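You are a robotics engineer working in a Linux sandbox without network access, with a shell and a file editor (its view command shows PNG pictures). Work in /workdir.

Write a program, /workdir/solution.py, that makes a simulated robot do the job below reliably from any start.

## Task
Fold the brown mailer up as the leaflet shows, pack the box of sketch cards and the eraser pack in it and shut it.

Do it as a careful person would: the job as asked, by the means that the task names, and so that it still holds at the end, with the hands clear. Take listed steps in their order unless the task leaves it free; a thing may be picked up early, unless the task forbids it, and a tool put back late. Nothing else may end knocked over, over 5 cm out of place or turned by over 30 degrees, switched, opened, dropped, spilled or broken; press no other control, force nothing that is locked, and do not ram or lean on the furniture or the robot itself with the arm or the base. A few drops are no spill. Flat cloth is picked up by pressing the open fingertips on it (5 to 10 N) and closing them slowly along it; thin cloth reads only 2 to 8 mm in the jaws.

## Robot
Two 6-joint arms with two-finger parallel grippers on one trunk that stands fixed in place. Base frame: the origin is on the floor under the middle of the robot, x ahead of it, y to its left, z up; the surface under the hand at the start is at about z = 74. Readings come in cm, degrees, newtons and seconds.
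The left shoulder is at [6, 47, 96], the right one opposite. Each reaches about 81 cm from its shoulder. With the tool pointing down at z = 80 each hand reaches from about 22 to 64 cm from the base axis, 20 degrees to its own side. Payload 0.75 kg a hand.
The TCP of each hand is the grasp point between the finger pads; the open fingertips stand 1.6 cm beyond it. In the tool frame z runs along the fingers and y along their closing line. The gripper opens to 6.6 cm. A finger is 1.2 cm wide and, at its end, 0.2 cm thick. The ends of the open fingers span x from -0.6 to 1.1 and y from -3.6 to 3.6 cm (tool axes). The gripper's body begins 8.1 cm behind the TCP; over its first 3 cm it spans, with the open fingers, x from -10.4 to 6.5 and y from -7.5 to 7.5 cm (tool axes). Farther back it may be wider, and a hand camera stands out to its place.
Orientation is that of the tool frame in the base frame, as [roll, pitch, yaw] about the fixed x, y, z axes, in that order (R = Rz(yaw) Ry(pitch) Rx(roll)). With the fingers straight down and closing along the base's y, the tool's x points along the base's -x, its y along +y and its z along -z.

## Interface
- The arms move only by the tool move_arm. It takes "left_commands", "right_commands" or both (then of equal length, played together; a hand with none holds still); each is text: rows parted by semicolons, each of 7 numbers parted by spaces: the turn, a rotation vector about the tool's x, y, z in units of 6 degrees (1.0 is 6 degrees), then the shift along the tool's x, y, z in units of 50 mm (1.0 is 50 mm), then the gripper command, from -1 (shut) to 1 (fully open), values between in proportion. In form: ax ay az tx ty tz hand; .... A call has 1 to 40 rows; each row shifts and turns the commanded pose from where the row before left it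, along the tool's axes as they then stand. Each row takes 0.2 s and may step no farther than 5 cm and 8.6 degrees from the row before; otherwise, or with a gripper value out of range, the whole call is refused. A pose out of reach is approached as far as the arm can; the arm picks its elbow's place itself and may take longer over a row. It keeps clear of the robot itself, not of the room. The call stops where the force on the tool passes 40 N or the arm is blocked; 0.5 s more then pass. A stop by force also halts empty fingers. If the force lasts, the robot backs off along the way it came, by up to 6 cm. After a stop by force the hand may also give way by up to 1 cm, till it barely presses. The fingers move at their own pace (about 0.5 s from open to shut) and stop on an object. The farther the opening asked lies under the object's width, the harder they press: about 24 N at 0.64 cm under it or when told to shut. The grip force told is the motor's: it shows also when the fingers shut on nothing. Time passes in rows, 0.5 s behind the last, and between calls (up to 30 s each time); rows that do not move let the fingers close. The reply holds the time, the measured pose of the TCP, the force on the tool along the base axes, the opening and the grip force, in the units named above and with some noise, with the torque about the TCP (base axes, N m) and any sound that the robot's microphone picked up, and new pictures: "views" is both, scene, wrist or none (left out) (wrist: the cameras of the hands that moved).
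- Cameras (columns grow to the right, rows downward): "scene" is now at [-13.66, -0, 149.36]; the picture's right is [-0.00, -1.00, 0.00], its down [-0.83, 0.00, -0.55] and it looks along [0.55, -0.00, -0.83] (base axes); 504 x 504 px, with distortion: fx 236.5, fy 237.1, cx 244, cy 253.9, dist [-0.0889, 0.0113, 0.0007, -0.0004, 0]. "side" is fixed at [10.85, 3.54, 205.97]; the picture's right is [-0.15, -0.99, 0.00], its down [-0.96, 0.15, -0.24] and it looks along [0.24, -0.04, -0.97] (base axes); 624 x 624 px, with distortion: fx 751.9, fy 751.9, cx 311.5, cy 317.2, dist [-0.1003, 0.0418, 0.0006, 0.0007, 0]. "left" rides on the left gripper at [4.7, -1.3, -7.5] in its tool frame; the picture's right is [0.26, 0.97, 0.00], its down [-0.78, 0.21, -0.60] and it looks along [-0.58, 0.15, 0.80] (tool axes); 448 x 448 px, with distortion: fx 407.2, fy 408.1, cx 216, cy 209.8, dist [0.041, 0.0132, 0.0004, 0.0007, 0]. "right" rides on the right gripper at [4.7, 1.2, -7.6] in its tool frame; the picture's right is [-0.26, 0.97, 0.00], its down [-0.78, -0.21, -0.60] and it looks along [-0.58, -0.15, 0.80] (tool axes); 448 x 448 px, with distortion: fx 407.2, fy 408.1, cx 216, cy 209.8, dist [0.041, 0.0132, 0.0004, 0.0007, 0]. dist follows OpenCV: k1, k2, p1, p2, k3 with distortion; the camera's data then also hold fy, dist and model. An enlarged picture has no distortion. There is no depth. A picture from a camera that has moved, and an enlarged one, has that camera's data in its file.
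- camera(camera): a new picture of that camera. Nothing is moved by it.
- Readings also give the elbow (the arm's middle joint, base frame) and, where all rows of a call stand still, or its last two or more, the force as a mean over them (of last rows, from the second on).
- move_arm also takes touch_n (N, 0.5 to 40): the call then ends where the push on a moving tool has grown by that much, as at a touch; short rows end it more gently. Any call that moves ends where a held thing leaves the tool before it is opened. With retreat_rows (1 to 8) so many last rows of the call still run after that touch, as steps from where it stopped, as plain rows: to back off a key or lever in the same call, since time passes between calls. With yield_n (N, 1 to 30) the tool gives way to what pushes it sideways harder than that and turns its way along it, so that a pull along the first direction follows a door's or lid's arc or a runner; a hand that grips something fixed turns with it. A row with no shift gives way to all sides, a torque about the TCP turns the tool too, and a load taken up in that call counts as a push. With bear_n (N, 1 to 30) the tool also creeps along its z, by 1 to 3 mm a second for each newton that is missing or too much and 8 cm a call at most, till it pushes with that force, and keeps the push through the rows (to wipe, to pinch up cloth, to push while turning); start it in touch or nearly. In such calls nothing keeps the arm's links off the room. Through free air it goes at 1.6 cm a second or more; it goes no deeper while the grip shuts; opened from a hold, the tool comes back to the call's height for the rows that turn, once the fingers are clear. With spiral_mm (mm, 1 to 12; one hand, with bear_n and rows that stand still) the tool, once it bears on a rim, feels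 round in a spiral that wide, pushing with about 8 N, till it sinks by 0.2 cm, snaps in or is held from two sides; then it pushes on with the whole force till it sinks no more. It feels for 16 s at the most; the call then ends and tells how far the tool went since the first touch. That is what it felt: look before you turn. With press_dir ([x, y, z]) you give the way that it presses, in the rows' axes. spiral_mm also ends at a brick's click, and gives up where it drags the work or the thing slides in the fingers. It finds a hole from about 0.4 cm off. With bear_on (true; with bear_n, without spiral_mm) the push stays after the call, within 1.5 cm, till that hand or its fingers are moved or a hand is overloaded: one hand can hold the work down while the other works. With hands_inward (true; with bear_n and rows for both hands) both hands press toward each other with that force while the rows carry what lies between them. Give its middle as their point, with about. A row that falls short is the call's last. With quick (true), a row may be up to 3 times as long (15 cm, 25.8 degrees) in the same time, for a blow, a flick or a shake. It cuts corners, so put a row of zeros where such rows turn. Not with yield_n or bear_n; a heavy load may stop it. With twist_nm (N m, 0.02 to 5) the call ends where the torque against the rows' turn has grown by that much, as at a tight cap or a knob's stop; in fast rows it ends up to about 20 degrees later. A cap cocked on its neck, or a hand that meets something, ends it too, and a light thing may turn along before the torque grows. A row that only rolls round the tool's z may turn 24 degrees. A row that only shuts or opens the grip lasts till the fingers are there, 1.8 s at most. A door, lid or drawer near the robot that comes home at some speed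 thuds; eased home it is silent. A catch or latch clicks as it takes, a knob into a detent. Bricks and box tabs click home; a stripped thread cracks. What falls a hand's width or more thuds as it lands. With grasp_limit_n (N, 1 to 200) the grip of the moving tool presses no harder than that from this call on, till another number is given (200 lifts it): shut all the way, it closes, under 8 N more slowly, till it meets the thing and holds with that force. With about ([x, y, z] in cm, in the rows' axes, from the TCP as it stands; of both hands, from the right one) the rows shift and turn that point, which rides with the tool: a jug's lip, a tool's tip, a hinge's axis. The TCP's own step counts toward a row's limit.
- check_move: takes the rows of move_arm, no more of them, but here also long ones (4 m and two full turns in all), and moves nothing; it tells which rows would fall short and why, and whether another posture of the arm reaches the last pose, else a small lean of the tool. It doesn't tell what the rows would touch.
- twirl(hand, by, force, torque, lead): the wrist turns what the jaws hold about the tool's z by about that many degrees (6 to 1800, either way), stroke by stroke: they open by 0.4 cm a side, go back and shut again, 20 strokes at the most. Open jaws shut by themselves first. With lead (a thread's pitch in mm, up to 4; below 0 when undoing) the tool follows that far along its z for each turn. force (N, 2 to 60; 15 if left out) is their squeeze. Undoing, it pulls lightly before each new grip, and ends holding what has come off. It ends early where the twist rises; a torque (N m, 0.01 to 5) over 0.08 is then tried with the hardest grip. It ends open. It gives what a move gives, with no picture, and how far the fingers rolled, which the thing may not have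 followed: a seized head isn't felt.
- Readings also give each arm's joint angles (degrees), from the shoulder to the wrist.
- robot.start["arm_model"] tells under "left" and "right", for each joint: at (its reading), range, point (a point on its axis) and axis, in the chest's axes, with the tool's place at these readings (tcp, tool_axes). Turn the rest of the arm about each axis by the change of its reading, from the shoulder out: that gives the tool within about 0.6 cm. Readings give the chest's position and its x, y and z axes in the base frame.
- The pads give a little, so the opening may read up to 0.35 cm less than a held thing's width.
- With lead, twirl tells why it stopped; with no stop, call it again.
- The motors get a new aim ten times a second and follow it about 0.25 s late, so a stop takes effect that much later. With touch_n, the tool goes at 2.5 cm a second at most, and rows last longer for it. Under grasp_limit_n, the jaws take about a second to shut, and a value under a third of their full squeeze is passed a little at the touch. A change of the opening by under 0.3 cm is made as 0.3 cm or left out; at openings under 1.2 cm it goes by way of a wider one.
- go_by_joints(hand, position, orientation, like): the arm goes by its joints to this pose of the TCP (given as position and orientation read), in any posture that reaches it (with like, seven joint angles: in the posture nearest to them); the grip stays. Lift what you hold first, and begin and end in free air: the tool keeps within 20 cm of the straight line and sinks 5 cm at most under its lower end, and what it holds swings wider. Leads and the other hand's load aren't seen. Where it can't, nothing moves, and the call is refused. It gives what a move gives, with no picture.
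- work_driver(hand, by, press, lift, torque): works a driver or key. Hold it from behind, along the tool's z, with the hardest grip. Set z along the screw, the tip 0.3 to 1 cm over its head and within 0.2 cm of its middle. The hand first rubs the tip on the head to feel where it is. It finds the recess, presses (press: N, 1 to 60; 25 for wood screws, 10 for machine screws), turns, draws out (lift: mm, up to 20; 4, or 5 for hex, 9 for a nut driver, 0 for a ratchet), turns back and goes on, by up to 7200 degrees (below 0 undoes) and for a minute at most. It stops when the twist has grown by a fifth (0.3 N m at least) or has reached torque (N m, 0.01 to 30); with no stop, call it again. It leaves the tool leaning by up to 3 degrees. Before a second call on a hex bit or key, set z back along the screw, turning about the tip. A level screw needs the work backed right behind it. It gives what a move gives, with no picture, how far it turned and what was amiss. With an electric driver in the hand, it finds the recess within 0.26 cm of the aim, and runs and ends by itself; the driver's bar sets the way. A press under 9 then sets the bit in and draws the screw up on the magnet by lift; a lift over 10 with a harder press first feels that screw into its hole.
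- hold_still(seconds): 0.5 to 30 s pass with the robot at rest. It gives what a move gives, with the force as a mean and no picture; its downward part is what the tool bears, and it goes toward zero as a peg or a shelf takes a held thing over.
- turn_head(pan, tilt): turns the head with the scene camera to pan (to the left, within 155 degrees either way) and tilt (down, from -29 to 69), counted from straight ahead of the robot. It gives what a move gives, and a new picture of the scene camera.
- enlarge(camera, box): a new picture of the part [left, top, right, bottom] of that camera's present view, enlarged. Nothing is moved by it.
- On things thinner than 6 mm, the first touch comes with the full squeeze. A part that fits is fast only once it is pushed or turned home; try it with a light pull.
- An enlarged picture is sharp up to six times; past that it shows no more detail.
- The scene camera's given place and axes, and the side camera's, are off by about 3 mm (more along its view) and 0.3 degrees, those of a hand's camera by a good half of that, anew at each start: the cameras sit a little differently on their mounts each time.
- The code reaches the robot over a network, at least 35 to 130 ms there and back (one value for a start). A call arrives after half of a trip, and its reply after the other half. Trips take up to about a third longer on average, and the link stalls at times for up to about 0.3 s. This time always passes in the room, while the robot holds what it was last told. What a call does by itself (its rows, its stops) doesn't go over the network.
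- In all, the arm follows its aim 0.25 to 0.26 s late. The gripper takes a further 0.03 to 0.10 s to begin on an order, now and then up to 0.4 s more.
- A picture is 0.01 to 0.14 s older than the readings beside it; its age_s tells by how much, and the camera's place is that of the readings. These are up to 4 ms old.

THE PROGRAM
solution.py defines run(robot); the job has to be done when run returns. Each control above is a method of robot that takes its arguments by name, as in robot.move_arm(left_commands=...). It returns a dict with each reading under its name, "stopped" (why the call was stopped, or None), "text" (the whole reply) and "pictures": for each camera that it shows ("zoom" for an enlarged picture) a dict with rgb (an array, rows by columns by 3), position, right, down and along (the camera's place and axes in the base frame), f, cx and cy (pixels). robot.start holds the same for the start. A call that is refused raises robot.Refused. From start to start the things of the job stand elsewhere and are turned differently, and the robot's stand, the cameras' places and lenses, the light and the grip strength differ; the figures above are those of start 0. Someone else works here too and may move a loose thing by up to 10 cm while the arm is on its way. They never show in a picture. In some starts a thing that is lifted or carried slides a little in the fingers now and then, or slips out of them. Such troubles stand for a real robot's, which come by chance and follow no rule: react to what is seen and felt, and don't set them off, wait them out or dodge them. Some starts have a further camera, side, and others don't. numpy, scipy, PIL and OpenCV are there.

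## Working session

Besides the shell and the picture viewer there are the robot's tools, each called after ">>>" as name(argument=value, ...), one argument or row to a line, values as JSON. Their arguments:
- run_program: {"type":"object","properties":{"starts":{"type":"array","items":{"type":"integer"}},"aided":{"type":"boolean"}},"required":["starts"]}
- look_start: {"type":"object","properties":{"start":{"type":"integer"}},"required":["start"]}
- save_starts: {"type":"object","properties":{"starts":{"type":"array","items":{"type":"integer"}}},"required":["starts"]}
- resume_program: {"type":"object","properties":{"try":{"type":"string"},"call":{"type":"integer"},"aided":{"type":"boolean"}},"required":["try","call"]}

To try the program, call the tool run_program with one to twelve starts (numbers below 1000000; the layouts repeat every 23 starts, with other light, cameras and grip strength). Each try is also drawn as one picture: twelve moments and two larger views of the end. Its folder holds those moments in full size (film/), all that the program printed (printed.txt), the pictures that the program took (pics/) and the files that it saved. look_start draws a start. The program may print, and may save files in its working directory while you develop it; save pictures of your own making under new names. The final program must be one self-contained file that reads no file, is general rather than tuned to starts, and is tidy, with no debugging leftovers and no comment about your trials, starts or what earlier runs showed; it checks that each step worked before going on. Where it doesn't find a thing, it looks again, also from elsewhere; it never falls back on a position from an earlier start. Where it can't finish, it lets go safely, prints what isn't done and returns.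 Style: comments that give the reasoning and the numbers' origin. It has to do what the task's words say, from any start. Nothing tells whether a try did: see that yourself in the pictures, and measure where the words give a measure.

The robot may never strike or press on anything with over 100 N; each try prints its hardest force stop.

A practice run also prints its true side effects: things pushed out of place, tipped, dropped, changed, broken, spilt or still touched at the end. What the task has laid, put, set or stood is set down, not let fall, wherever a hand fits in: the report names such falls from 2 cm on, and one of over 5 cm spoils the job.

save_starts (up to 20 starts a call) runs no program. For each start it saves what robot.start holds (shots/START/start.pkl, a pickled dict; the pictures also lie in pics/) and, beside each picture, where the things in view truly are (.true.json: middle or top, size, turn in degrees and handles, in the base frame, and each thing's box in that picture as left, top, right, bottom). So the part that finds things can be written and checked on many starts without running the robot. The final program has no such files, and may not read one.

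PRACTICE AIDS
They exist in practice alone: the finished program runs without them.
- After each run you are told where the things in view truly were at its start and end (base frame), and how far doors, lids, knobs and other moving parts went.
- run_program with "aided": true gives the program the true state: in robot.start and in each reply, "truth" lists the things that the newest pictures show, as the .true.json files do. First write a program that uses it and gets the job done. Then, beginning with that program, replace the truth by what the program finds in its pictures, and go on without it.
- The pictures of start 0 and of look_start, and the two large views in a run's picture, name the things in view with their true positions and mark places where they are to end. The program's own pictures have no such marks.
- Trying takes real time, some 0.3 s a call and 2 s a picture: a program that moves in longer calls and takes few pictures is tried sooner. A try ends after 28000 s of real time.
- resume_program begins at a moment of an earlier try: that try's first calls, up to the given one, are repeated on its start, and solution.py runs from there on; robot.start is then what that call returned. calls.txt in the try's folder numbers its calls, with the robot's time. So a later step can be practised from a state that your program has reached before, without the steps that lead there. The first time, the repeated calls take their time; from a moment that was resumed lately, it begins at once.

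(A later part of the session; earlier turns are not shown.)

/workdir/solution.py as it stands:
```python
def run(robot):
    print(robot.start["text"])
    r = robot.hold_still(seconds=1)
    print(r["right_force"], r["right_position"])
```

>>> resume_program(
  try="093_start17",
  call=178,
  aided=true,
)

```text
start 17: the program ran to its end; ended at 505 s after 1 calls; force stops 1, the hardest at 40 N; side effects: mailer back is still touched; mailer left back ear is still touched; picture: runs/095_start17/film.png
truly, at the start (base frame, cm): brown mailer middle [35.6, 6.8, 74.1], turned -124.0 degrees; box of sketch cards middle [53.8, -23.6, 74.9], turned -82.0 degrees; brown mailer inside top [35.9, 6.6, 74.3], turned -124.0 degrees; eraser pack middle [61.5, 15.2, 74.9], turned 134.0 degrees; pencil ledge middle [26.5, 63.0, 75.1], turned -90.0 degrees; easel base middle [40.5, 65.0, 75.0], turned -90.0 degrees; cross rail middle [32.5, 89.5, 76.2], turned -90.0 degrees; easel side middle [47.5, 85.5, 82.1], turned -90.0 degrees; cross rail middle [37.5, 89.5, 76.2], turned -90.0 degrees; slotted rack middle [42.5, 89.5, 74.9], turned -90.0 degrees; brown mailer right back ear middle [36.1, -7.5, 74.1], turned to 0.0 degrees (shut 90.0, open 0.0); brown mailer right inner wall middle [25.6, -8.0, 74.1], turned to 0.0 degrees (shut 90.0, open 0.0); easel side middle [47.5, 93.5, 82.1], turned -90.0 degrees; brown mailer right wall top middle [27.2, -5.6, 74.1], turned to 0.0 degrees (shut 90.0, open 0.0); brown mailer right outer wall middle [28.9, -3.1, 74.1], turned to -0.0 degrees (shut 90.0, open 0.0); brown mailer right lid wing middle [44.1, -11.2, 74.1], turned to 0.0 degrees (shut 90.0, open 0.0)
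truly, at the end (base frame, cm): brown mailer middle [40.3, -5.5, 74.1], turned -89.0 degrees; box of sketch cards middle [50.7, -43.4, 74.9], turned -25.0 degrees; brown mailer inside top [40.7, -5.5, 74.3], turned -89.0 degrees; eraser pack middle [27.5, 28.2, 74.9], turned 80.0 degrees; brown mailer left back ear middle [45.9, 1.0, 76.7], turned to 172.0 degrees (shut 90.0, open 0.0); brown mailer front wall middle [34.3, -5.5, 76.8], turned to 88.1 degrees (shut 90.0, open 0.0); brown mailer left lid wing middle [46.4, 4.7, 85.3], turned to 1.3 degrees (shut 90.0, open 0.0); brown mailer left outer wall middle [40.2, 6.5, 74.2], turned to 0.0 degrees (shut 90.0, open 0.0); brown mailer right outer wall middle [40.4, -17.5, 74.2], turned to 0.6 degrees (shut 90.0, open 0.0); brown mailer back wall middle [46.3, -5.4, 76.8], turned to 88.0 degrees (shut 90.0, open 0.0); brown mailer right front ear middle [33.7, -17.0, 76.6], turned to -16.6 degrees (shut 90.0, open 0.0); brown mailer left front ear middle [36.8, 3.4, 76.8], turned to 92.3 degrees (shut 90.0, open 0.0); brown mailer left wall top middle [40.2, 9.5, 74.2], turned to 0.1 degrees (shut 90.0, open 0.0); brown mailer lid middle [46.5, -5.4, 85.2], turned to 0.9 degrees (shut 90.0, open 0.0); brown mailer right wall top middle [40.5, -20.4, 74.2], turned to 0.4 degrees (shut 90.0, open 0.0); brown mailer right back ear middle [47.1, -16.9, 76.6], turned to -14.8 degrees (shut 90.0, open 0.0)
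truly, parts that move: brown mailer right back ear turns from 90 (shut) to 0 (open) degrees: 0 at the start, -14.8 to 0 on the way, -14.8 at the end; brown mailer right inner wall turns from 90 (shut) to 0 (open) degrees: 0 at the start, 0 to 0 on the way, 0 at the end; brown mailer right wall top turns from 90 (shut) to 0 (open) degrees: 0 at the start, 0 to 0.5 on the way, 0.4 at the end; brown mailer right outer wall turns from 90 (shut) to 0 (open) degrees: -0 at the start, -0 to 0.6 on the way, 0.6 at the end; brown mailer right lid wing turns from 90 (shut) to 0 (open) degrees: 0 at the start, 0 to 0 on the way, 0 at the end; brown mailer left back ear turns from 90 (shut) to 0 (open) degrees: 140.2 at the start, 140.2 to 172 on the way, 172 at the end; brown mailer front wall turns from 90 (shut) to 0 (open) degrees: 88.1 at the start, 88.1 to 88.1 on the way, 88.1 at the end; brown mailer left lid wing turns from 90 (shut) to 0 (open) degrees: 1 at the start, 1 to 1.3 on the way, 1.3 at the end
t: 503.6
left_position: [47.46, 3.62, 78.95]
left_orientation: [177.6, 61.4, 86.7]
left_force: [-1.4, 0.9, -0.1]
left_mean force: [-4.55, 4.02, 2.02]
left_torque: [-0.05, -0.07, -0.01]
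left_opening: 0.43
left_finger_force: 33.4
left_joint angles: [31.8, 52.8, 0.0, 81.4, 88.1, 48.7, -126.7]
left_elbow: [29.39, 32.49, 109.41]
right_position: [37.98, -9.42, 76.15]
right_orientation: [172.0, -22.7, 87.6]
right_force: [-0.1, -0.5, 0.5]
right_mean force: [-3.86, -5.85, 25.12]
right_torque: [0.02, -0.02, -0.01]
right_opening: 0.0
right_finger_force: 0.0
right_joint angles: [46.1, 35.1, 0.0, 104.2, 26.0, 20.0, 117.2]
right_elbow: [21.28, -31.11, 117.11]
left joints allow a turn about the tool's z of: [40.0, -300.0]
chest position: [0.01, -0.01, 96.01]
chest axes: [[1.0, 0.0, 0.0], [0.0, 1.0, 0.0], [0.0, 0.0, 1.0]]
head pan, tilt: [0.0, 54.1]
stops so far: 1, the hardest at 40 N
stopped in row 1 (right hand): the force on the tool passed its limit at 40 N (the readings are from after the stop); the commanded pose is now the measured one
[-0.1, -0.7, 0.2] [37.97, -9.42, 76.14]
```

```bash
cd /workdir; cp /tmp/final_v1.py solution.py; md5sum solution.py
```

```text
433f1aa2ee049abf4319133762ee8ef0  solution.py
```

>>> run_program(
  starts=[18,19,20,21,22],
)

```text
start 18: the program ran to its end; ended at 1019 s after 370 calls; force stops 0; side effects: none; picture: runs/096_start18/film.png
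truly, at the start (base frame, cm): brown mailer middle [38.5, -15.8, 74.1], turned -83.0 degrees; box of sketch cards middle [54.2, -39.5, 74.9], turned -97.0 degrees; brown mailer inside top [38.9, -15.7, 74.3], turned -83.0 degrees; eraser pack middle [42.2, 10.2, 74.9], turned -156.0 degrees; brown mailer left front ear middle [28.7, -5.4, 74.1], turned to -0.0 degrees (shut 90.0, open 0.0); brown mailer left inner wall middle [36.3, 2.0, 74.1], turned to 0.0 degrees (shut 90.0, open 0.0); brown mailer left wall top middle [36.6, -0.9, 74.1], turned to 0.0 degrees (shut 90.0, open 0.0); brown mailer left outer wall middle [37.0, -3.9, 74.1], turned to -0.0 degrees (shut 90.0, open 0.0); brown mailer front wall middle [30.0, -16.9, 74.1], turned to 0.0 degrees (shut 90.0, open 0.0); brown mailer left back ear middle [45.4, -3.3, 74.1], turned to 0.0 degrees (shut 90.0, open 0.0); brown mailer right inner wall middle [40.7, -33.6, 74.1], turned to 0.0 degrees (shut 90.0, open 0.0); brown mailer right wall top middle [40.4, -30.7, 74.1], turned to 0.0 degrees (shut 90.0, open 0.0); brown mailer right outer wall middle [40.0, -27.7, 74.1], turned to -0.0 degrees (shut 90.0, open 0.0); brown mailer back wall middle [47.0, -14.7, 74.1], turned to -0.0 degrees (shut 90.0, open 0.0); brown mailer right front ear middle [31.6, -28.3, 74.1], turned to -0.0 degrees (shut 90.0, open 0.0); brown mailer right back ear middle [48.3, -26.2, 74.1], turned to 0.0 degrees (shut 90.0, open 0.0)
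truly, at the end (base frame, cm): brown mailer middle [47.5, -1.2, 74.1], turned -90.0 degrees; box of sketch cards middle [48.1, -3.9, 75.2], turned 2.0 degrees; brown mailer inside top [47.9, -1.2, 74.3], turned -90.0 degrees; eraser pack middle [47.1, 2.6, 75.2], turned 0.0 degrees; stump cup middle [39.0, 31.1, 77.0], turned -81.0 degrees; board clip middle [51.1, 32.1, 77.9], turned -87.0 degrees; board clip middle [51.5, 24.1, 77.9], turned -87.0 degrees; brown mailer right wall top middle [47.5, -10.2, 79.5], turned to 87.4 degrees (shut 90.0, open 0.0); drawing board middle [59.1, 28.4, 82.2], turned -87.0 degrees; brown mailer right front ear middle [44.2, -10.2, 76.7], turned to 89.5 degrees (shut 90.0, open 0.0); brown mailer left wall top middle [47.4, 7.9, 79.5], turned to 87.7 degrees (shut 90.0, open 0.0); brown mailer left front ear middle [44.1, 7.8, 76.7], turned to 89.5 degrees (shut 90.0, open 0.0); brown mailer right outer wall middle [47.5, -10.5, 76.8], turned to 89.5 degrees (shut 90.0, open 0.0); brown mailer right lid wing middle [47.5, -9.4, 77.3], turned to 88.8 degrees (shut 90.0, open 0.0); brown mailer right inner wall middle [47.5, -9.8, 76.9], turned to 91.8 degrees (shut 90.0, open 0.0); board holder middle [54.5, 28.2, 76.0], turned -87.0 degrees
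truly, parts that move: brown mailer left front ear turns from 90 (shut) to 0 (open) degrees: -0 at the start, -46.3 to 172 on the way, 89.5 at the end; brown mailer left inner wall turns from 90 (shut) to 0 (open) degrees: 0 at the start, 0 to 111.3 on the way, 92 at the end; brown mailer left wall top turns from 90 (shut) to 0 (open) degrees: 0 at the start, 0 to 99.1 on the way, 87.7 at the end; brown mailer left outer wall turns from 90 (shut) to 0 (open) degrees: -0 at the start, -0 to 90.5 on the way, 90.1 at the end; brown mailer front wall turns from 90 (shut) to 0 (open) degrees: 0 at the start, 0 to 153.6 on the way, 89.4 at the end; brown mailer left back ear turns from 90 (shut) to 0 (open) degrees: 0 at the start, -46.5 to 172 on the way, 89.6 at the end; brown mailer right inner wall turns from 90 (shut) to 0 (open) degrees: 0 at the start, 0 to 107.7 on the way, 91.8 at the end; brown mailer right wall top turns from 90 (shut) to 0 (open) degrees: 0 at the start, 0 to 99.3 on the way, 87.4 at the end
Looking again, as a finger came down on the box of sketch cards.
Looking again, as the left hand did not get where it was meant to.
Looking again, as the left hand did not get where it was meant to.
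The mailer is folded, packed and shut.

start 19: the program ran to its end; ended at 884 s after 320 calls; force stops 0; side effects: none; picture: runs/096_start19/film.png
truly, at the start (base frame, cm): brown mailer middle [35.3, 3.7, 74.1], turned -98.0 degrees; box of sketch cards middle [46.4, -20.2, 74.9], turned 43.0 degrees; brown mailer inside top [35.7, 3.6, 74.3], turned -98.0 degrees; eraser pack middle [57.1, 24.7, 74.9], turned -77.0 degrees; brown mailer left wall top middle [37.5, 18.5, 74.1], turned to 0.0 degrees (shut 90.0, open 0.0); brown mailer left outer wall middle [37.0, 15.6, 74.1], turned to -0.0 degrees (shut 90.0, open 0.0); brown mailer left inner wall middle [37.9, 21.4, 74.1], turned to 0.0 degrees (shut 90.0, open 0.0); brown mailer left back ear middle [45.3, 13.9, 74.1], turned to 0.0 degrees (shut 90.0, open 0.0); brown mailer left front ear middle [28.6, 16.4, 74.1], turned to -0.0 degrees (shut 90.0, open 0.0); brown mailer right inner wall middle [32.6, -14.0, 74.1], turned to 0.0 degrees (shut 90.0, open 0.0); brown mailer back wall middle [43.7, 2.4, 74.1], turned to -0.0 degrees (shut 90.0, open 0.0); brown mailer right wall top middle [33.0, -11.1, 74.1], turned to 0.0 degrees (shut 90.0, open 0.0); brown mailer front wall middle [26.8, 4.9, 74.1], turned to 0.0 degrees (shut 90.0, open 0.0); brown mailer right outer wall middle [33.5, -8.2, 74.1], turned to -0.0 degrees (shut 90.0, open 0.0); brown mailer left lid wing middle [53.7, 11.2, 74.1], turned to 0.0 degrees (shut 90.0, open 0.0); brown mailer right back ear middle [41.9, -9.0, 74.1], turned to 0.0 degrees (shut 90.0, open 0.0)
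truly, at the end (base frame, cm): brown mailer middle [48.0, -1.3, 74.1], turned -90.0 degrees; box of sketch cards middle [47.9, -4.0, 75.2], turned 1.0 degrees; brown mailer inside top [48.4, -1.3, 74.3], turned -90.0 degrees; eraser pack middle [48.2, 2.4, 75.2], turned 178.0 degrees; board clip middle [45.8, 44.5, 77.9], turned -90.0 degrees; brown mailer right wall top middle [48.0, -10.3, 79.5], turned to 87.2 degrees (shut 90.0, open 0.0); brown mailer right front ear middle [44.6, -10.3, 76.7], turned to 89.5 degrees (shut 90.0, open 0.0); brown mailer left wall top middle [48.0, 7.8, 79.5], turned to 87.5 degrees (shut 90.0, open 0.0); stump cup middle [34.0, 51.0, 77.0], turned -80.0 degrees; brown mailer right outer wall middle [48.0, -10.6, 76.8], turned to 89.5 degrees (shut 90.0, open 0.0); brown mailer right lid wing middle [48.0, -9.5, 77.3], turned to 88.8 degrees (shut 90.0, open 0.0); brown mailer right inner wall middle [48.0, -9.9, 76.9], turned to 92.0 degrees (shut 90.0, open 0.0); brown mailer left front ear middle [44.7, 7.8, 76.7], turned to 89.5 degrees (shut 90.0, open 0.0); drawing board middle [53.0, 48.5, 82.2], turned -90.0 degrees; brown mailer left outer wall middle [48.0, 8.1, 76.8], turned to 89.5 degrees (shut 90.0, open 0.0); brown mailer left lid wing middle [48.0, 7.0, 77.3], turned to 88.7 degrees (shut 90.0, open 0.0)
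truly, parts that move: brown mailer left wall top turns from 90 (shut) to 0 (open) degrees: 0 at the start, 0 to 99.3 on the way, 87.5 at the end; brown mailer left outer wall turns from 90 (shut) to 0 (open) degrees: -0 at the start, -0 to 90.5 on the way, 89.5 at the end; brown mailer left inner wall turns from 90 (shut) to 0 (open) degrees: 0 at the start, 0 to 112.2 on the way, 91.9 at the end; brown mailer left back ear turns from 90 (shut) to 0 (open) degrees: 0 at the start, -48.1 to 172 on the way, 89.5 at the end; brown mailer left front ear turns from 90 (shut) to 0 (open) degrees: -0 at the start, -46 to 172 on the way, 89.5 at the end; brown mailer right inner wall turns from 90 (shut) to 0 (open) degrees: 0 at the start, 0 to 114 on the way, 92 at the end; brown mailer back wall turns from 90 (shut) to 0 (open) degrees: -0 at the start, -0 to 154 on the way, 90.8 at the end; brown mailer right wall top turns from 90 (shut) to 0 (open) degrees: 0 at the start, 0 to 99.3 on the way, 87.2 at the end
The mailer is folded, packed and shut.

start 20: the program ran to its end; ended at 976 s after 369 calls; force stops 0; side effects: none; picture: runs/096_start20/film.png
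truly, at the start (base frame, cm): brown mailer middle [32.4, -17.8, 74.1], turned -63.0 degrees; box of sketch cards middle [54.9, -38.7, 74.9], turned 84.0 degrees; brown mailer inside top [32.7, -17.7, 74.3], turned -63.0 degrees; eraser pack middle [50.8, 5.9, 74.9], turned -161.0 degrees; easel base middle [40.5, 60.0, 75.0], turned -90.0 degrees; pencil ledge middle [26.5, 58.0, 75.1], turned -90.0 degrees; easel side middle [47.5, 80.5, 82.1], turned -90.0 degrees; brown mailer right inner wall middle [40.4, -33.8, 74.1], turned to 0.0 degrees (shut 90.0, open 0.0); brown mailer right front ear middle [30.1, -32.0, 74.1], turned to -0.0 degrees (shut 90.0, open 0.0); brown mailer right wall top middle [39.1, -31.2, 74.1], turned to 0.0 degrees (shut 90.0, open 0.0); board clip middle [45.8, 37.5, 77.9], turned -90.0 degrees; brown mailer right outer wall middle [37.8, -28.6, 74.1], turned to -0.0 degrees (shut 90.0, open 0.0); stump cup middle [34.0, 36.0, 77.0], turned -80.0 degrees; drawing board middle [53.0, 33.5, 82.2], turned -90.0 degrees; cross rail middle [37.5, 84.5, 76.2], turned -90.0 degrees; brown mailer right back ear middle [45.1, -24.4, 74.1], turned to 0.0 degrees (shut 90.0, open 0.0)
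truly, at the end (base frame, cm): brown mailer middle [47.4, -1.5, 74.1], turned -88.0 degrees; box of sketch cards middle [48.6, -4.2, 75.2], turned -177.0 degrees; brown mailer inside top [47.8, -1.5, 74.3], turned -88.0 degrees; eraser pack middle [46.8, 2.1, 75.2], turned -178.0 degrees; stump cup middle [34.0, 36.0, 77.0], turned -80.0 degrees; board clip middle [45.8, 29.5, 77.9], turned -90.0 degrees; board clip middle [45.8, 37.5, 77.9], turned -90.0 degrees; drawing board middle [53.6, 33.5, 82.2], turned -90.0 degrees; brown mailer right wall top middle [47.8, -10.5, 79.5], turned to 87.7 degrees (shut 90.0, open 0.0); board holder middle [49.0, 33.5, 76.0], turned -90.0 degrees; brown mailer right front ear middle [44.4, -10.6, 76.7], turned to 89.5 degrees (shut 90.0, open 0.0); brown mailer left wall top middle [47.1, 7.5, 79.5], turned to 88.1 degrees (shut 90.0, open 0.0); brown mailer right outer wall middle [47.8, -10.8, 76.8], turned to 89.5 degrees (shut 90.0, open 0.0); brown mailer right lid wing middle [47.7, -9.7, 77.3], turned to 88.8 degrees (shut 90.0, open 0.0); brown mailer right inner wall middle [47.8, -10.1, 76.9], turned to 91.5 degrees (shut 90.0, open 0.0); brown mailer left front ear middle [43.8, 7.4, 76.7], turned to 89.5 degrees (shut 90.0, open 0.0)
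truly, parts that move: brown mailer right inner wall turns from 90 (shut) to 0 (open) degrees: 0 at the start, 0 to 111.7 on the way, 91.5 at the end; brown mailer right front ear turns from 90 (shut) to 0 (open) degrees: -0 at the start, -46.1 to 172 on the way, 89.5 at the end; brown mailer right wall top turns from 90 (shut) to 0 (open) degrees: 0 at the start, 0 to 98.9 on the way, 87.7 at the end; brown mailer right outer wall turns from 90 (shut) to 0 (open) degrees: -0 at the start, -0 to 90.5 on the way, 89.5 at the end; brown mailer right back ear turns from 90 (shut) to 0 (open) degrees: 0 at the start, -47.7 to 172 on the way, 89.5 at the end; brown mailer front wall turns from 90 (shut) to 0 (open) degrees: 0 at the start, 0 to 153.9 on the way, 89.4 at the end; brown mailer back wall turns from 90 (shut) to 0 (open) degrees: -0 at the start, -0 to 153.8 on the way, 90.8 at the end; brown mailer left inner wall turns from 90 (shut) to 0 (open) degrees: 0 at the start, 0 to 112.7 on the way, 91.6 at the end
Looking again, as the box of sketch cards is not where it was seen.
Looking again, as the eraser pack is not where it was seen.
Looking again, as the box of sketch cards is not where it was seen.
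The mailer is folded, packed and shut.

start 21: the program ran to its end; ended at 994 s after 364 calls; force stops 0; side effects: none; picture: runs/096_start21/film.png
truly, at the start (base frame, cm): brown mailer middle [31.1, -8.9, 74.1], turned -95.0 degrees; box of sketch cards middle [63.9, -36.9, 74.9], turned 152.0 degrees; brown mailer inside top [31.5, -8.9, 74.3], turned -95.0 degrees; eraser pack middle [56.6, 12.4, 74.9], turned -122.0 degrees; brown mailer left inner wall middle [32.5, 9.0, 74.1], turned to 0.0 degrees (shut 90.0, open 0.0); brown mailer left wall top middle [32.3, 6.1, 74.1], turned to 0.0 degrees (shut 90.0, open 0.0); brown mailer left outer wall middle [32.1, 3.1, 74.1], turned to -0.0 degrees (shut 90.0, open 0.0); brown mailer right back ear middle [38.6, -21.1, 74.1], turned to 0.0 degrees (shut 90.0, open 0.0); brown mailer left back ear middle [40.4, 2.0, 74.1], turned to 0.0 degrees (shut 90.0, open 0.0); brown mailer right lid wing middle [47.3, -20.3, 74.1], turned to 0.0 degrees (shut 90.0, open 0.0); brown mailer left front ear middle [23.6, 3.4, 74.1], turned to -0.0 degrees (shut 90.0, open 0.0); brown mailer right inner wall middle [29.6, -26.7, 74.1], turned to 0.0 degrees (shut 90.0, open 0.0); brown mailer right wall top middle [29.9, -23.8, 74.1], turned to 0.0 degrees (shut 90.0, open 0.0); brown mailer right outer wall middle [30.1, -20.8, 74.1], turned to -0.0 degrees (shut 90.0, open 0.0); brown mailer left lid wing middle [49.0, -0.2, 74.1], turned to 0.0 degrees (shut 90.0, open 0.0); brown mailer lid middle [48.0, -10.2, 74.1], turned to -0.0 degrees (shut 90.0, open 0.0)
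truly, at the end (base frame, cm): brown mailer middle [48.1, -1.1, 74.1], turned -89.0 degrees; box of sketch cards middle [48.8, -3.8, 75.2], turned -178.0 degrees; brown mailer inside top [48.5, -1.1, 74.3], turned -89.0 degrees; eraser pack middle [47.9, 2.7, 75.2], turned -179.0 degrees; stump cup middle [34.0, 36.0, 77.0], turned -80.0 degrees; board clip middle [45.7, 30.2, 77.9], turned -91.0 degrees; drawing board middle [52.4, 34.3, 82.2], turned -92.0 degrees; board clip middle [45.9, 38.1, 77.9], turned -92.0 degrees; board holder middle [49.0, 34.3, 76.0], turned -92.0 degrees; brown mailer right wall top middle [48.3, -10.1, 79.5], turned to 87.6 degrees (shut 90.0, open 0.0); brown mailer right front ear middle [45.0, -10.2, 76.7], turned to 89.5 degrees (shut 90.0, open 0.0); brown mailer left wall top middle [47.9, 7.9, 79.5], turned to 88.0 degrees (shut 90.0, open 0.0); brown mailer right outer wall middle [48.3, -10.4, 76.8], turned to 89.5 degrees (shut 90.0, open 0.0); brown mailer right lid wing middle [48.3, -9.3, 77.3], turned to 88.8 degrees (shut 90.0, open 0.0); brown mailer right inner wall middle [48.3, -9.7, 76.9], turned to 91.7 degrees (shut 90.0, open 0.0); brown mailer left front ear middle [44.6, 7.8, 76.7], turned to 89.5 degrees (shut 90.0, open 0.0)
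truly, parts that move: brown mailer left inner wall turns from 90 (shut) to 0 (open) degrees: 0 at the start, 0 to 112.2 on the way, 91.9 at the end; brown mailer left wall top turns from 90 (shut) to 0 (open) degrees: 0 at the start, 0 to 98.6 on the way, 88 at the end; brown mailer left outer wall turns from 90 (shut) to 0 (open) degrees: -0 at the start, -0 to 90.6 on the way, 90.3 at the end; brown mailer right back ear turns from 90 (shut) to 0 (open) degrees: 0 at the start, -47.9 to 172 on the way, 89.5 at the end; brown mailer left back ear turns from 90 (shut) to 0 (open) degrees: 0 at the start, -46.9 to 172 on the way, 89.8 at the end; brown mailer right lid wing turns from 90 (shut) to 0 (open) degrees: 0 at the start, 0 to 88.8 on the way, 88.8 at the end; brown mailer left front ear turns from 90 (shut) to 0 (open) degrees: -0 at the start, -45.9 to 172 on the way, 89.5 at the end; brown mailer right inner wall turns from 90 (shut) to 0 (open) degrees: 0 at the start, 0 to 110.7 on the way, 91.7 at the end
Looking again, as the left hand did not get where it was meant to.
Looking again, as the left hand did not get where it was meant to.
The mailer is folded, packed and shut.

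start 22: the program ran to its end; ended at 990 s after 353 calls; force stops 0; side effects: none; picture: runs/096_start22/film.png
truly, at the start (base frame, cm): brown mailer middle [30.6, -11.6, 74.1], turned -103.0 degrees; box of sketch cards middle [44.0, -41.8, 74.9], turned 135.0 degrees; brown mailer inside top [31.0, -11.6, 74.3], turned -103.0 degrees; eraser pack middle [41.5, 12.8, 74.9], turned -111.0 degrees; brown mailer left inner wall middle [34.5, 5.9, 74.1], turned to 0.0 degrees (shut 90.0, open 0.0); brown mailer left wall top middle [33.9, 3.1, 74.1], turned to 0.0 degrees (shut 90.0, open 0.0); brown mailer left outer wall middle [33.2, 0.2, 74.1], turned to -0.0 degrees (shut 90.0, open 0.0); brown mailer left back ear middle [41.3, -2.1, 74.1], turned to 0.0 degrees (shut 90.0, open 0.0); brown mailer left front ear middle [24.9, 1.6, 74.1], turned to -0.0 degrees (shut 90.0, open 0.0); brown mailer right back ear middle [36.3, -24.7, 74.1], turned to 0.0 degrees (shut 90.0, open 0.0); brown mailer right inner wall middle [26.7, -29.0, 74.1], turned to 0.0 degrees (shut 90.0, open 0.0); brown mailer right wall top middle [27.3, -26.2, 74.1], turned to 0.0 degrees (shut 90.0, open 0.0); brown mailer right lid wing middle [45.1, -25.2, 74.1], turned to 0.0 degrees (shut 90.0, open 0.0); brown mailer right outer wall middle [28.0, -23.3, 74.1], turned to -0.0 degrees (shut 90.0, open 0.0); brown mailer left lid wing middle [49.5, -5.4, 74.1], turned to 0.0 degrees (shut 90.0, open 0.0); brown mailer back wall middle [38.9, -13.4, 74.1], turned to -0.0 degrees (shut 90.0, open 0.0)
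truly, at the end (base frame, cm): brown mailer middle [48.3, -0.4, 74.1], turned -89.0 degrees; box of sketch cards middle [48.8, -3.0, 75.2], turned -178.0 degrees; brown mailer inside top [48.7, -0.4, 74.3], turned -89.0 degrees; eraser pack middle [48.3, 3.4, 75.2], turned -179.0 degrees; board clip middle [42.4, 33.2, 77.9], turned -105.0 degrees; stump cup middle [34.0, 36.0, 77.0], turned -80.0 degrees; drawing board middle [49.8, 35.6, 82.2], turned -105.0 degrees; board clip middle [44.4, 40.9, 77.9], turned -105.0 degrees; board holder middle [46.5, 36.4, 76.0], turned -105.0 degrees; brown mailer right wall top middle [48.4, -9.4, 79.5], turned to 87.3 degrees (shut 90.0, open 0.0); brown mailer right front ear middle [45.1, -9.5, 76.7], turned to 89.5 degrees (shut 90.0, open 0.0); brown mailer left wall top middle [48.2, 8.6, 79.5], turned to 87.6 degrees (shut 90.0, open 0.0); brown mailer right outer wall middle [48.4, -9.8, 76.8], turned to 89.5 degrees (shut 90.0, open 0.0); brown mailer right lid wing middle [48.4, -8.7, 77.3], turned to 88.8 degrees (shut 90.0, open 0.0); brown mailer left front ear middle [44.9, 8.6, 76.7], turned to 89.5 degrees (shut 90.0, open 0.0); brown mailer right inner wall middle [48.4, -9.1, 76.9], turned to 92.0 degrees (shut 90.0, open 0.0)
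truly, parts that move: brown mailer left inner wall turns from 90 (shut) to 0 (open) degrees: 0 at the start, 0 to 115 on the way, 91.8 at the end; brown mailer left wall top turns from 90 (shut) to 0 (open) degrees: 0 at the start, 0 to 99.2 on the way, 87.6 at the end; brown mailer left outer wall turns from 90 (shut) to 0 (open) degrees: -0 at the start, -0 to 90.5 on the way, 89.5 at the end; brown mailer left back ear turns from 90 (shut) to 0 (open) degrees: 0 at the start, -47.5 to 172 on the way, 89.5 at the end; brown mailer left front ear turns from 90 (shut) to 0 (open) degrees: -0 at the start, -46.3 to 172 on the way, 89.5 at the end; brown mailer right back ear turns from 90 (shut) to 0 (open) degrees: 0 at the start, -48.6 to 172 on the way, 89.5 at the end; brown mailer right inner wall turns from 90 (shut) to 0 (open) degrees: 0 at the start, 0 to 115.3 on the way, 92 at the end; brown mailer right wall top turns from 90 (shut) to 0 (open) degrees: 0 at the start, 0 to 99.1 on the way, 87.3 at the end
Looking again, as the left hand did not get where it was meant to.
Looking again, as the left hand did not get where it was meant to.
The mailer is folded, packed and shut.
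```

View /workdir/runs/096_start22/film.png

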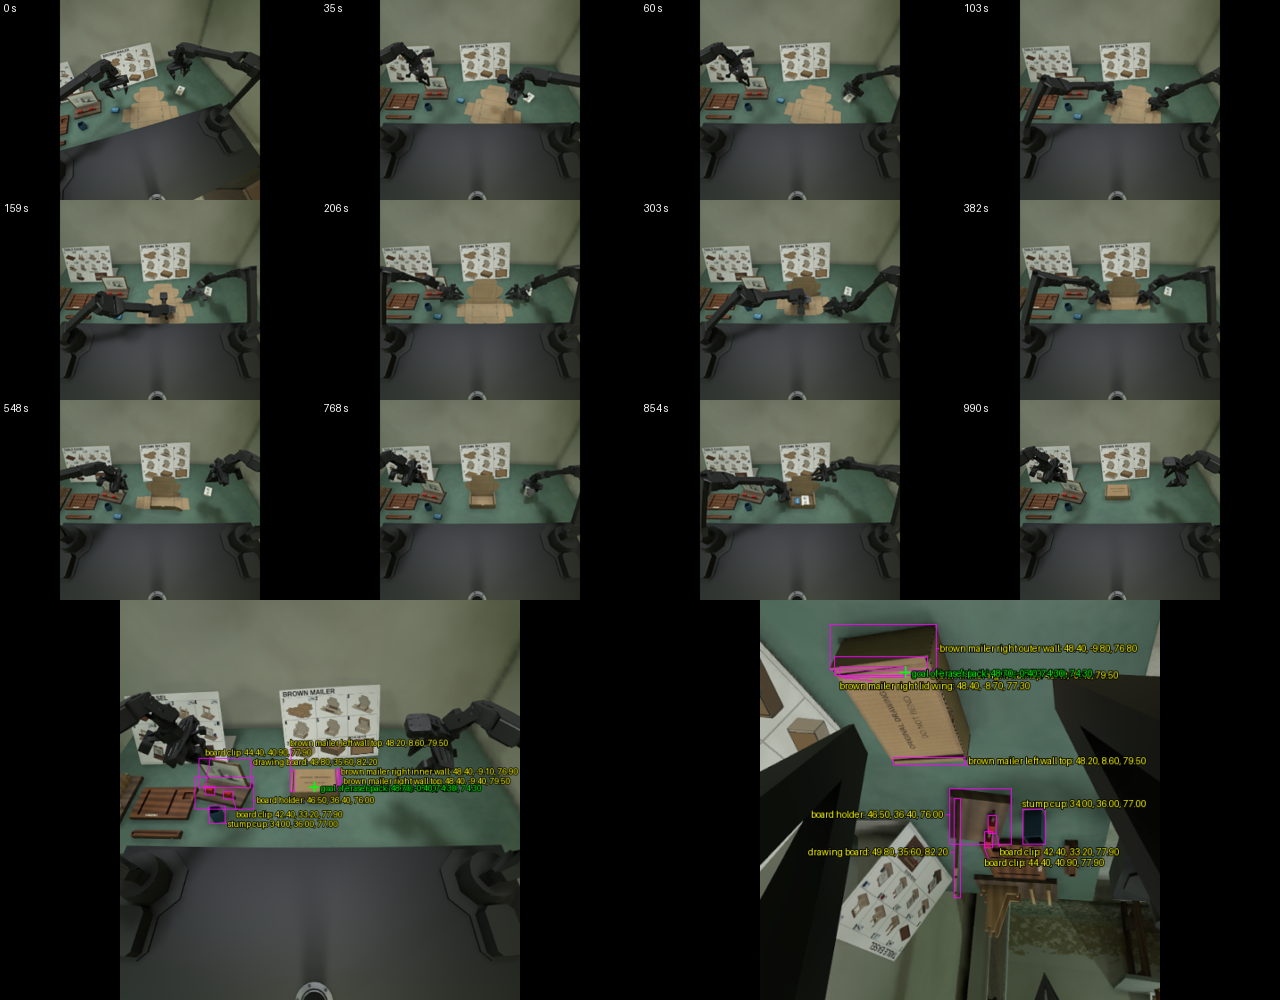

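```bash
cd /workdir; cat src/f_sight.py; cat src/h_pack.py
```

```text
# ---------------------------------------------------------------------------
# Looking at the room, the mailer and the things to be packed
# ---------------------------------------------------------------------------

class Item:
    """A thing to be packed.

    side is the hand that takes it. tint and brightness, against the table's, tell it from the grey
    robot and the dark blue cup. waits is where it is set aside (x, y, yaw), clear of the hands' ways
    and handy for packing; goes is its place in the tray (u, v).
    """

    def __init__(self, name, size, side, tint, brightness, waits, goes):
        self.name, self.size, self.side = name, np.array(size), side
        self.tint, self.brightness = tint, brightness
        self.waits, self.goes = waits, goes
        self.pose, self.on_edge = None, False
        self.missed_at = None           # where a hand's camera last failed to see it

    def colour(self, view, palette):
        """1 where the view has the thing's tint, -1 where not."""
        return palette.tinted(view, self.tint, 0.62 * norm(self.tint))

    def shape(self, on_edge):
        return self.size[[0, 2, 1]] if on_edge else self.size


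def make_items():
    """They lie side by side in the tray, a finger's room apart, leaving 2.5 cm for each wing and 2 for the flap."""
    return (Item("the box of sketch cards", (9.2, 5.6, 1.8), RIGHT, GREY, 1.05, (50, -38, -25), (1.0, -2.4)),
            Item("the eraser pack", (5.6, 4.0, 1.8), LEFT, BLUE, 0.68, (27.5, 33, 80), (0.35, 3.4)))


# The creases that are fitted together; each group's first one carries the others.
GROUPS = ([[name] + [(name + " ear", s) for s in SIDES] for name in ("back", "front")]
          + [[("outer", s), ("inner", s)] for s in SIDES] + [["lid", "tuck"] + [("wing", s) for s in SIDES]])


class Sight(Setup):
    """Keeps the model true to the pictures."""

    def survey(self):
        """Measure where the table begins, and where the easel to the left and the leaflet behind the work stand."""
        view, palette = self.overview(), self.palettes[HEAD]
        blank = cv2.dilate(view.covered(outlines_of(frames_of(self.M, {}))).astype(np.uint8), np.ones((5, 5))) > 0
        wood = (palette.card(view) > 0) & ~blank
        # The easel and the leaflet's drawings are brown too, and are not to be taken for the mailer later.
        self.backdrop = view, cv2.dilate(wood.astype(np.uint8), np.ones((4, 4)))

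        def least(values, where, out_of_the_way):
            return float(values[where].min()) if where.any() else out_of_the_way

        easel = cv2.morphologyEx(from_above(view, wood), cv2.MORPH_OPEN, np.ones((5, 5))) > 0.5
        easel &= (GRID_X > 30) & (GRID_X < 57) & (GRID_Y > 15)
        self.easel_y = least(GRID_Y, easel, 70.0)
        self.easel_x = least(GRID_X, easel & (GRID_Y < self.easel_y + 8), 85.0)
        white = from_above(view, (palette.tinted(view, GREY) > 0) & (view.bright > 1.2 * palette.bright))
        white = (white * (GRID_Y < self.easel_y)).sum(1) * GRID > 20        # wider than the things to be packed
        self.leaflet_x = least(GRID_X[:, 0], white & (GRID_X[:, 0] > 55), 85.0)
        green = from_above(view, (palette.tinted(view) > 0) & (view.bright > 0.6 * palette.bright))
        self.table_x = least(GRID_X[:, 0], (green * (GRID_Y > 15)).sum(1) * GRID > 12, 0.0)

    def room(self, P):
        """How far the nearest of some points keeps from the easel, the things beside it and the leaflet.

        Each is taken as a box of its size, counted from the easel's near right corner.
        """
        x, y, z = (P - [self.easel_x, self.easel_y, TABLE]).T
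        return min(np.maximum.reduce([-x, x - 13, -y, z - 4.5]).min(),          # the easel's foot
                   np.maximum.reduce([7.5 - x, x - 12, -y, z - 16.5]).min(),    # its board
                   np.maximum.reduce([-13 - x, 9 - y, z - 6.5]).min(),          # the cup before it
                   np.maximum(22 - y, z - 7).min(),                             # what lies farther left
                   (self.leaflet_x + 0.3 * z - P[:, 0]).min())                  # the leaflet leans back

    def card_evidence(self, M, angles, margin=3.5):
        view, palette = self.zoom(np.vstack(outlines_of(frames_of(M, angles))), margin), self.palettes[HEAD]
        return Evidence(view, palette.card(view), palette.clear(view) & ~view.borrowed(*self.backdrop), M[:3, 3])

    def misfit(self, evidence, M, angles):
        """The area of card that shows beside the model, and of table that shows within it, by over 4 mm."""
        view, palette = evidence.view, self.palettes[HEAD]
        covered = view.covered(outlines_of(frames_of(M, angles))).astype(np.uint8)
        slack = np.ones((2 * round(0.4 * evidence.scale) + 1,) * 2)
        wrong = (cv2.dilate(covered, slack) == 0) & (palette.card(view) > 0) \
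            | (cv2.erode(covered, slack) > 0) & (palette.tinted(view) > 0)
        return (wrong & evidence.known).sum() / evidence.scale ** 2

    def stand_aside(self, by):
        """Move the hands outward (or inward) from their parking places, as they may hide something."""
        self.park()
        self.arms.move({s: shifted(self.parked(s), [2, s * by, 5]) for s in SIDES})

    def look(self, creases=()):
        """Measure the mailer's pose and angles anew.

        Where the model does not fit to within half an ear's area, look wider, doubt all creases,
        and at last look with the hands elsewhere.
        """
        M, angles = self.M, self.angles
        for aside in (0, 10):
            if aside:
                self.stand_aside(aside)
            for margin, groups in ((3.5, [creases]), (3.5, [creases]), (16, GROUPS), (3.5, GROUPS)):
                evidence, before = self.card_evidence(M, angles, margin), M
                for group in groups:
                    M, angles = fit_mailer(evidence, M, angles, group)
                if margin < 5 and norm(M[:3, 3] - before[:3, 3]) < 2.5 and self.misfit(evidence, M, angles) < 15:
                    self.M, self.angles = M, angles
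                    return
        raise Trouble("the mailer is not in a shape that is recognised")

    def follow(self):
        """Measure the mailer's pose alone, in the midst of a step that may have shifted it by a centimetre or two."""
        self.M, _ = fit_mailer(self.card_evidence(self.M, self.angles), self.M, self.angles, ())

    def expect_unmoved(self):
        """Someone may have moved the mailer while the hands were on their way, unless one of them holds it down."""
        if not any(hand.push.any() for hand in self.arms.hands.values()):
            M, gain = fit_pose(self.card_evidence(self.M, self.angles), self.M, self.angles)
            if gain > 10 and (norm(M[:3, 3] - self.M[:3, 3]) > 0.7 or abs(yaw_of(inv(self.M) @ M)) > 3.5):
                raise Trouble("the mailer has been moved")

    def in_tray(self, A):
        u, v, _ = (inv(self.M) @ A)[:3, 3]
        return self.angles["front"] > 60 and abs(u) < HALF_U and abs(v) < HALF_V

    def search_views(self, side):
        """Ever other views of the table, with their cameras: the head's, then a hand's, which sees behind the lid."""
        yield HEAD, self.overview()
        for aside in (10, -9):
            self.stand_aside(aside)
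            yield HEAD, self.overview()
        for s in (side, -side):
            for x, y, spin in ((32, 27, 0), (42, 24, -60)):
                way = self.arms[s].swing(pose([x, s * y, TABLE + 30], aim(s, 5, 0, spin)))
                yield s, self.hand_view(s, self.arms.move({s: way}, free=True, views="wrist"))
            self.park()

    def find(self, item):
        """Note where a thing lies: roughly by its colour in a map of the table, then finely by its edges."""
        for tries, (camera, view) in enumerate(self.search_views(item.side)):
            palette = self.palettes[camera]
            seen = (item.colour(view, palette) > 0) & (view.bright > item.brightness * palette.bright)
            seen = from_above(view, seen, TABLE + item.size[2])
            seen *= (GRID_X > PLATE_X + 3) & (GRID_X < self.leaflet_x - 1.5)
            seen *= (GRID_Y < self.easel_y - 1) | (GRID_X < self.easel_x)
            A, score = seek(seen, [(CORNERS * item.size)[FACES[-1], :2]], range(0, 180, 15))
            # In full view a thing scores 0.6 to 0.9. The tray's walls may hide half of it; a hand can make way.
            if score > (0.25 if tries or self.in_tray(A) else 0.55):
                break
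        else:
            raise Trouble("%s was not found" % item.name)
        if camera == HEAD:
            view = self.zoom(A[:3, 3], 12)
        known = palette.clear(view)
        if self.in_tray(A):
            A = shifted(A, CARD * Z)
            known &= ~view.covered([outlines_of(frames_of(self.M, self.angles))[NAMES.index("front")]])
        evidence = Evidence(view, item.colour(view, palette), known, A[:3, 3])
        fits = [(*fit_box(evidence, moved(A, [0, 0, yaw]), item.shape(on_edge)), on_edge)
                for on_edge in (False, True) for yaw in (0, 60, 120)]
        item.pose, _, item.on_edge = max(fits, key=lambda fit: fit[1] - 4 * fit[2])     # in doubt, it lies flat
        if tries:
            self.park()

    def close_look(self, item):
        """A thing's pose as the hand above it sees it: the open fingers clear the box of cards by only 5 mm."""
        view, palette = self.hand_view(item.side), self.palettes[item.side]
        evidence = Evidence(view, item.colour(view, palette), palette.clear(view), item.pose[:3, 3])
        A, score = fit_box(evidence, item.pose, item.shape(item.on_edge))
        if score > 0.4 * item.shape(item.on_edge)[:2].prod() and norm(A[:3, 3] - item.pose[:3, 3]) < 2 \
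                and abs(yaw_of(inv(item.pose) @ A)) < 15:
            return A
        if item.missed_at is not None and norm(item.missed_at - item.pose[:3, 3]) < 0.7:
            return item.pose            # the scene camera has found it there again: a wall hides it from the hand
        item.missed_at = item.pose[:3, 3]
        raise Trouble("%s is not where it was seen" % item.name)


# ---------------------------------------------------------------------------
# Moving the two things that are to be packed
# ---------------------------------------------------------------------------

# The outermost corners of a hand, from its fingertips: the fingers' rail, the two cameras and the wrist.
BODY = np.array([(x, y * way, z) for way in SIDES for x, y, z in (
    (1.9, 7.5, -8.9), (-1.9, 7.5, -8.9), (-10.5, 2.2, -11.2), (-11.7, 2.2, -13.7), (6.4, 2.4, -9.8),
    (0, 3.8, -16), (3.8 * way, 0, -22), (0, 3.8, -22))])
WRIST = 21.55                           # from the fingertips to the wrist's axis, by the arm model
REACH = 58.5                            # from a shoulder to its wrist, short of a stretched elbow
PACKING_LEAN = -14                      # keeps the hand's camera off the open lid
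CARRY = 1.2                             # things travel so low that a slip does no harm


def fingers(opening):
    """The outer corners of the fingers: at their tips, and where they are thickest."""
    return np.array([(x, (y + opening / 2) * way, z) for way in SIDES for x, y, z in (
        (0, 0.2, 0), (2, 2.4, -5.3), (-2.3, 2.4, -5.3))])


def item_grip(yaw, lean):
    """The hand's pose in the frame of a thing on the table; it takes it 0.8 cm above the table."""
    return pose([0, 0, 0.8], turn(Z, yaw) @ aim(LEFT, 0, lean, 180))


def viewpoint(T):
    """From here the hand's camera has in view what the fingers are to touch at T."""
    return T @ pose([1.5, 0, -5])


def toppling(A, toward):
    """The drag on the top of a thing that stands on its edge at A which lays it flat."""
    return 3 * A[:3, 1] * np.sign(A[:3, 1] @ toward)


class Pack(Fold):
    """Takes the things out of the blank's way, and later into the tray."""

    def leeway(self, side, poses, opening=OPEN):
        """How well a hand can follow the poses: the least of its margins, each about in cm."""
        hand = self.arms[side]
        q = hand.posture(poses[0])
        least = np.inf
        for T in poses:
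            if any(norm((T - B)[:3, 3]) < 4 and norm(turn_vector(T[:3, :3].T @ B[:3, :3])) < 10 for B in hand.barred):
                return 0.0
            q = hand.inverse(T, q)
            P, F, wrist = apply(T, BODY), apply(T, fingers(opening)), apply(T, -WRIST * Z)
            forearm = wrist + 10 * unit(hand.points[1] + 30 * Z - wrist) - 3 * Z
            u, v, w = apply(inv(self.M), P).T
            height = 22 if self.angles["back"] > 10 else 0                          # of the open lid
            least = min(least, np.minimum(q - hand.limits[:, 0], hand.limits[:, 1] - q).min() / 4,
                        q[4] / 4 - 1,                                               # a straight wrist flips over
                        REACH + 1.5 - norm(wrist - hand.points[1]),
                        P[:, 2].min() - TABLE - 1,
                        np.maximum(P[:, 0] - PLATE_X, P[:, 2] - PLATE_TOP).min() + 0.8,
                        np.maximum(F[:, 0] - PLATE_X, F[:, 2] - PLATE_TOP).min(),
                        np.hypot(P[:, 0] - 6, np.abs(P[:, 1]) - 47).min() - 8,      # the arms' own feet
                        self.room(np.vstack([P, F, forearm])) + 0.5,
                        np.maximum.reduce([np.abs(u - HALF_U) - 2, np.abs(v) - 13, w - height]).min())
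        return least

    def carry_way(self, A, B, yaw):
        """A thing's poses from A to B, turning by yaw; it first goes sideways where the easel is in the way."""
        corner = np.array([self.easel_x - 9, self.easel_y - 10])
        a, b = A[:2, 3], B[:2, 3]
        round_easel = a[0] > corner[0] > b[0] and np.interp(self.easel_x, (b[0], a[0]), (b[1], a[1])) > corner[1] + 3
        via = np.array([corner[0], min(a[1], corner[1] + 3)]) if round_easel else (a + b) / 2
        # The turn comes late, away from whatever stands where the thing lay.
        return [flat_pose(*blend(f, [(0, *a), (0.4, *via), (0.8, *b)]), TABLE + CARRY,
                          yaw_of(A) + yaw * max(0, (f - 0.3) / 0.7)) for f in np.linspace(0, 1, 11)]

    def on_wall(self, T):
        """Whether the open fingers, on their way down to T, would meet the tray's walls."""
        u, v, _ = np.abs(apply(inv(self.M) @ T, fingers(OPEN))).T
        return bool(self.latched) and np.maximum(u - HALF_U, v - HALF_V).min() < 0.5

    def plan(self, item, B, grips, packing=False):
        """The best grip and way to take a thing to B; None if there is none.

        Either end may be ahead; unless it is for packing, the thing may also arrive slewed.
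        """
        A, best = item.pose, (np.inf, None)
        for yaw, lean in grips:
            G = item_grip(yaw, lean)
            T = A @ G
            if self.on_wall(T) or self.leeway(item.side, [shifted(viewpoint(T), 5 * Z), viewpoint(T), T]) < 1.5:
                continue
            for slew in (0,) if packing else (0, 45, -45, 90):
                least = (yaw_of(B) + slew - yaw_of(A) + 90) % 180 - 90
                for turned in (least, least - 180, least + 180):
                    way = self.carry_way(A, B, turned)
                    cost = abs(turned) / 60 + abs(lean) / 10 + abs(slew) / 4 + 0.5 * (yaw % 180 > 0)
                    if packing and (way[-1] @ G)[:3, 0] @ B[:3, 0] < 0:
                        continue            # the hand fits into the tray only the one way round
                    if not packing and norm(A[:2, 3] - B[:2, 3]) < 3 and abs(turned) < 15:
                        continue            # this would change nothing
                    if cost < best[0]:
                        margin = min(self.leeway(item.side, [W @ G for W in way]),
                                     self.room(np.vstack([apply(W, CORNERS * item.size) for W in way[1:]])) + 1)
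                        cost += 3 * max(0, 3.5 - margin)
                        if margin > 1.5 and cost < best[0]:
                            best = cost, (G, way)
        return best[1]

    def pick(self, item, G):
        """Take a thing with the grip G; on the way down, the hand's sideways miss is made good."""
        side, hand = item.side, self.arms[item.side]
        self.come({side: [shifted(viewpoint(item.pose @ G), 5 * Z), viewpoint(item.pose @ G)]}, OPEN)
        T = self.close_look(item) @ G
        self.arms.move({side: [shifted(T, 3.5 * Z), shifted(T, 1.8 * Z)]}, speed=0.8, rest=1)
        T = shifted(T, hand.lag * [1, 1, 0])
        self.arms.move({side: [shifted(T, 1.5 * Z), T]}, speed=0.5, rest=1)
        if hand.lag[2] < -0.5:
            raise Trouble("a finger came down on %s" % item.name)
        self.arms.move({}, grip={side: 0}, grasp_limit_n=12)        # light cartons: half the full squeeze
        self.held_width = item.size[1] if abs(G[1, 1]) > 0.5 else item.size[0]
        self.expect_held(item)
        self.arms.carrying = side

    def expect_held(self, item):
        """The pads give by up to 0.35 cm."""
        if abs(self.arms[item.side].width - self.held_width) > 0.45:
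            self.arms.carrying = None
            raise Trouble("%s is not in the fingers" % item.name)

    def put(self, item, T, spare=OPEN):
        """Set a held thing down with the hand at T, open the fingers by spare, and go."""
        side = item.side
        self.arms.move({side: [T, T]}, push={side: [0 * Z, -2 * Z]}, speed=0.5, rest=1)
        self.arms.carrying = None
        self.arms.move({}, grip={side: min(OPEN, self.arms[side].width + spare)}, push={side: 0 * Z},
                       grasp_limit_n=200, rest=2)
        self.leave({side: [T @ pose(-2.5 * Z), T @ pose(-11 * Z)]})

    def slide(self, item, by):
        """Drag a thing that cannot be taken, with the shut fingertips on its top."""
        side, top = item.side, apply(item.pose, item.shape(item.on_edge)[2] * Z)
        away = np.degrees(np.arctan2(*(top - self.arms[side].points[1])[1::-1]))

        def way(R):
            T = pose(top, R)
            return [shifted(viewpoint(T), 4 * Z), viewpoint(T), T, shifted(T, by)]

        ways = [way(turn(Z, away + bearing) @ aim(side, 0, -lean, spin))
                for lean in (0, 15, -15, 28, 40) for bearing in (0, -25, 25) for spin in (0, 90, 180, -90)]
        margins = [min(3.0, self.leeway(side, poses, 0)) for poses in ways]
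        if max(margins) < 1:
            raise Trouble("%s is out of reach" % item.name)
        *above, first, last = ways[int(np.argmax(margins))]
        self.come({side: above}, 0)
        self.close_look(item)
        self.arms.move({side: [shifted(first, 0.5 * Z), first, first]}, push={side: [0 * Z, 0 * Z, -5 * Z]}, speed=0.6)
        self.arms.move({side: last}, speed=0.6)
        self.unhold(side)

    def slide_inside(self, item):
        """Drag a thing that lies amiss in the tray to its place; the other hand keeps the tray from going along."""
        A = inv(self.M) @ item.pose
        side, by = LEFT if A[1, 3] > 0 else RIGHT, [*item.goes, CARD] - A[:3, 3]
        if item.on_edge:
            by = toppling(A, -A[:3, 3])
        first = pose(apply(A, item.shape(item.on_edge)[2] * Z), aim(side, 15, -16, 90))     # clear of lid and walls
        self.hold_rim(-side, -2, 8.95)
        self.hold(side, self.M @ first, force=5)
        self.arms.move({side: self.M @ shifted(first, by)}, speed=0.6)
        self.unhold(side)
        self.unhold(-side)

    def waiting_place(self, item):
        """Where a thing is out of the way of the blank and the hands, and handy for packing."""
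        x, y, yaw = item.waits
        outline = np.vstack(outlines_of(frames_of(self.M, self.angles)))
        beside = item.side * outline[np.abs(outline[:, 0] - x) < 8, 1]
        y = item.side * max(item.side * (y + self.lane), beside.max(initial=0) + 5.5)
        return flat_pose(max(x, self.table_x + 4), y, TABLE, yaw)

    def set_aside(self, item):
        """Take a thing to its waiting place, or first get it to where and how it can be taken."""
        at = item.pose[:3, 3]
        by_tray = self.latched and norm(at - self.M[:3, 3]) < 18
        # It has more room away from the tray, or else toward the middle of the hand's range.
        freer = unit(at - self.M[:3, 3] if by_tray else [40, item.side * 16, TABLE] - at)
        if item.on_edge:
            return self.slide(item, toppling(item.pose, freer))
        yaws = range(0, 360, 90 if item.size[0] < OPEN - 0.6 else 180)
        grips = [(yaw, lean) for yaw in yaws for lean in (0, -15, 15, -30, 30)]
        plan = self.plan(item, self.waiting_place(item), grips)
        if plan is None:
            return self.slide(item, 7 * freer)
        G, way = plan
        self.pick(item, G)
        self.arms.move({item.side: [W @ G for W in way]}, speed=2)
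        self.expect_held(item)
        self.put(item, shifted(way[-1] @ G, -CARRY * Z))

    def pack(self, item):
        """Carry a thing low to the side of the tray, over its wall, and down to its floor."""
        side, inside = item.side, self.M @ pose([*item.goes, CARD])
        if self.in_tray(item.pose):
            return self.slide_inside(item)
        grips = [(0, PACKING_LEAN), (180, PACKING_LEAN)]
        plan = None if item.on_edge else self.plan(item, self.M @ pose([-2, side * 17, 0]), grips, packing=True)
        if plan is None:
            return self.set_aside(item)
        G, way = plan
        beside, inside = way[-1] @ G, inside @ item_grip(0, PACKING_LEAN)
        entry = shifted(inside, self.along(side, 0.2 - item.goes[0], 0, 0))       # midway between front wall and lid
        # It passes 2 cm over the wall, as it may have slid down in the fingers by one.
        over = [shifted(beside, (RIM_TOP + 2.1 - CARRY) * Z)] + [shifted(entry, (RIM_TOP + h) * Z) for h in (1.9, 0.2)]
        self.pick(item, G)
        self.arms.move({side: [W @ G for W in way]}, speed=2)
        self.expect_held(item)
        self.expect_unmoved()
        self.arms.move({side: over + [shifted(entry, 3 * Z), shifted(inside, 1.5 * Z)]}, speed=1.3)
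        self.expect_held(item)
        if self.arms[side].lag[2] < -1.3:           # it has come down on a wall
            self.arms.move({side: over[::-1] + [beside]}, speed=1.5)
            raise Trouble("%s did not go in" % item.name)
        self.put(item, inside, spare=0.7)           # the open fingers have little room between the walls
```

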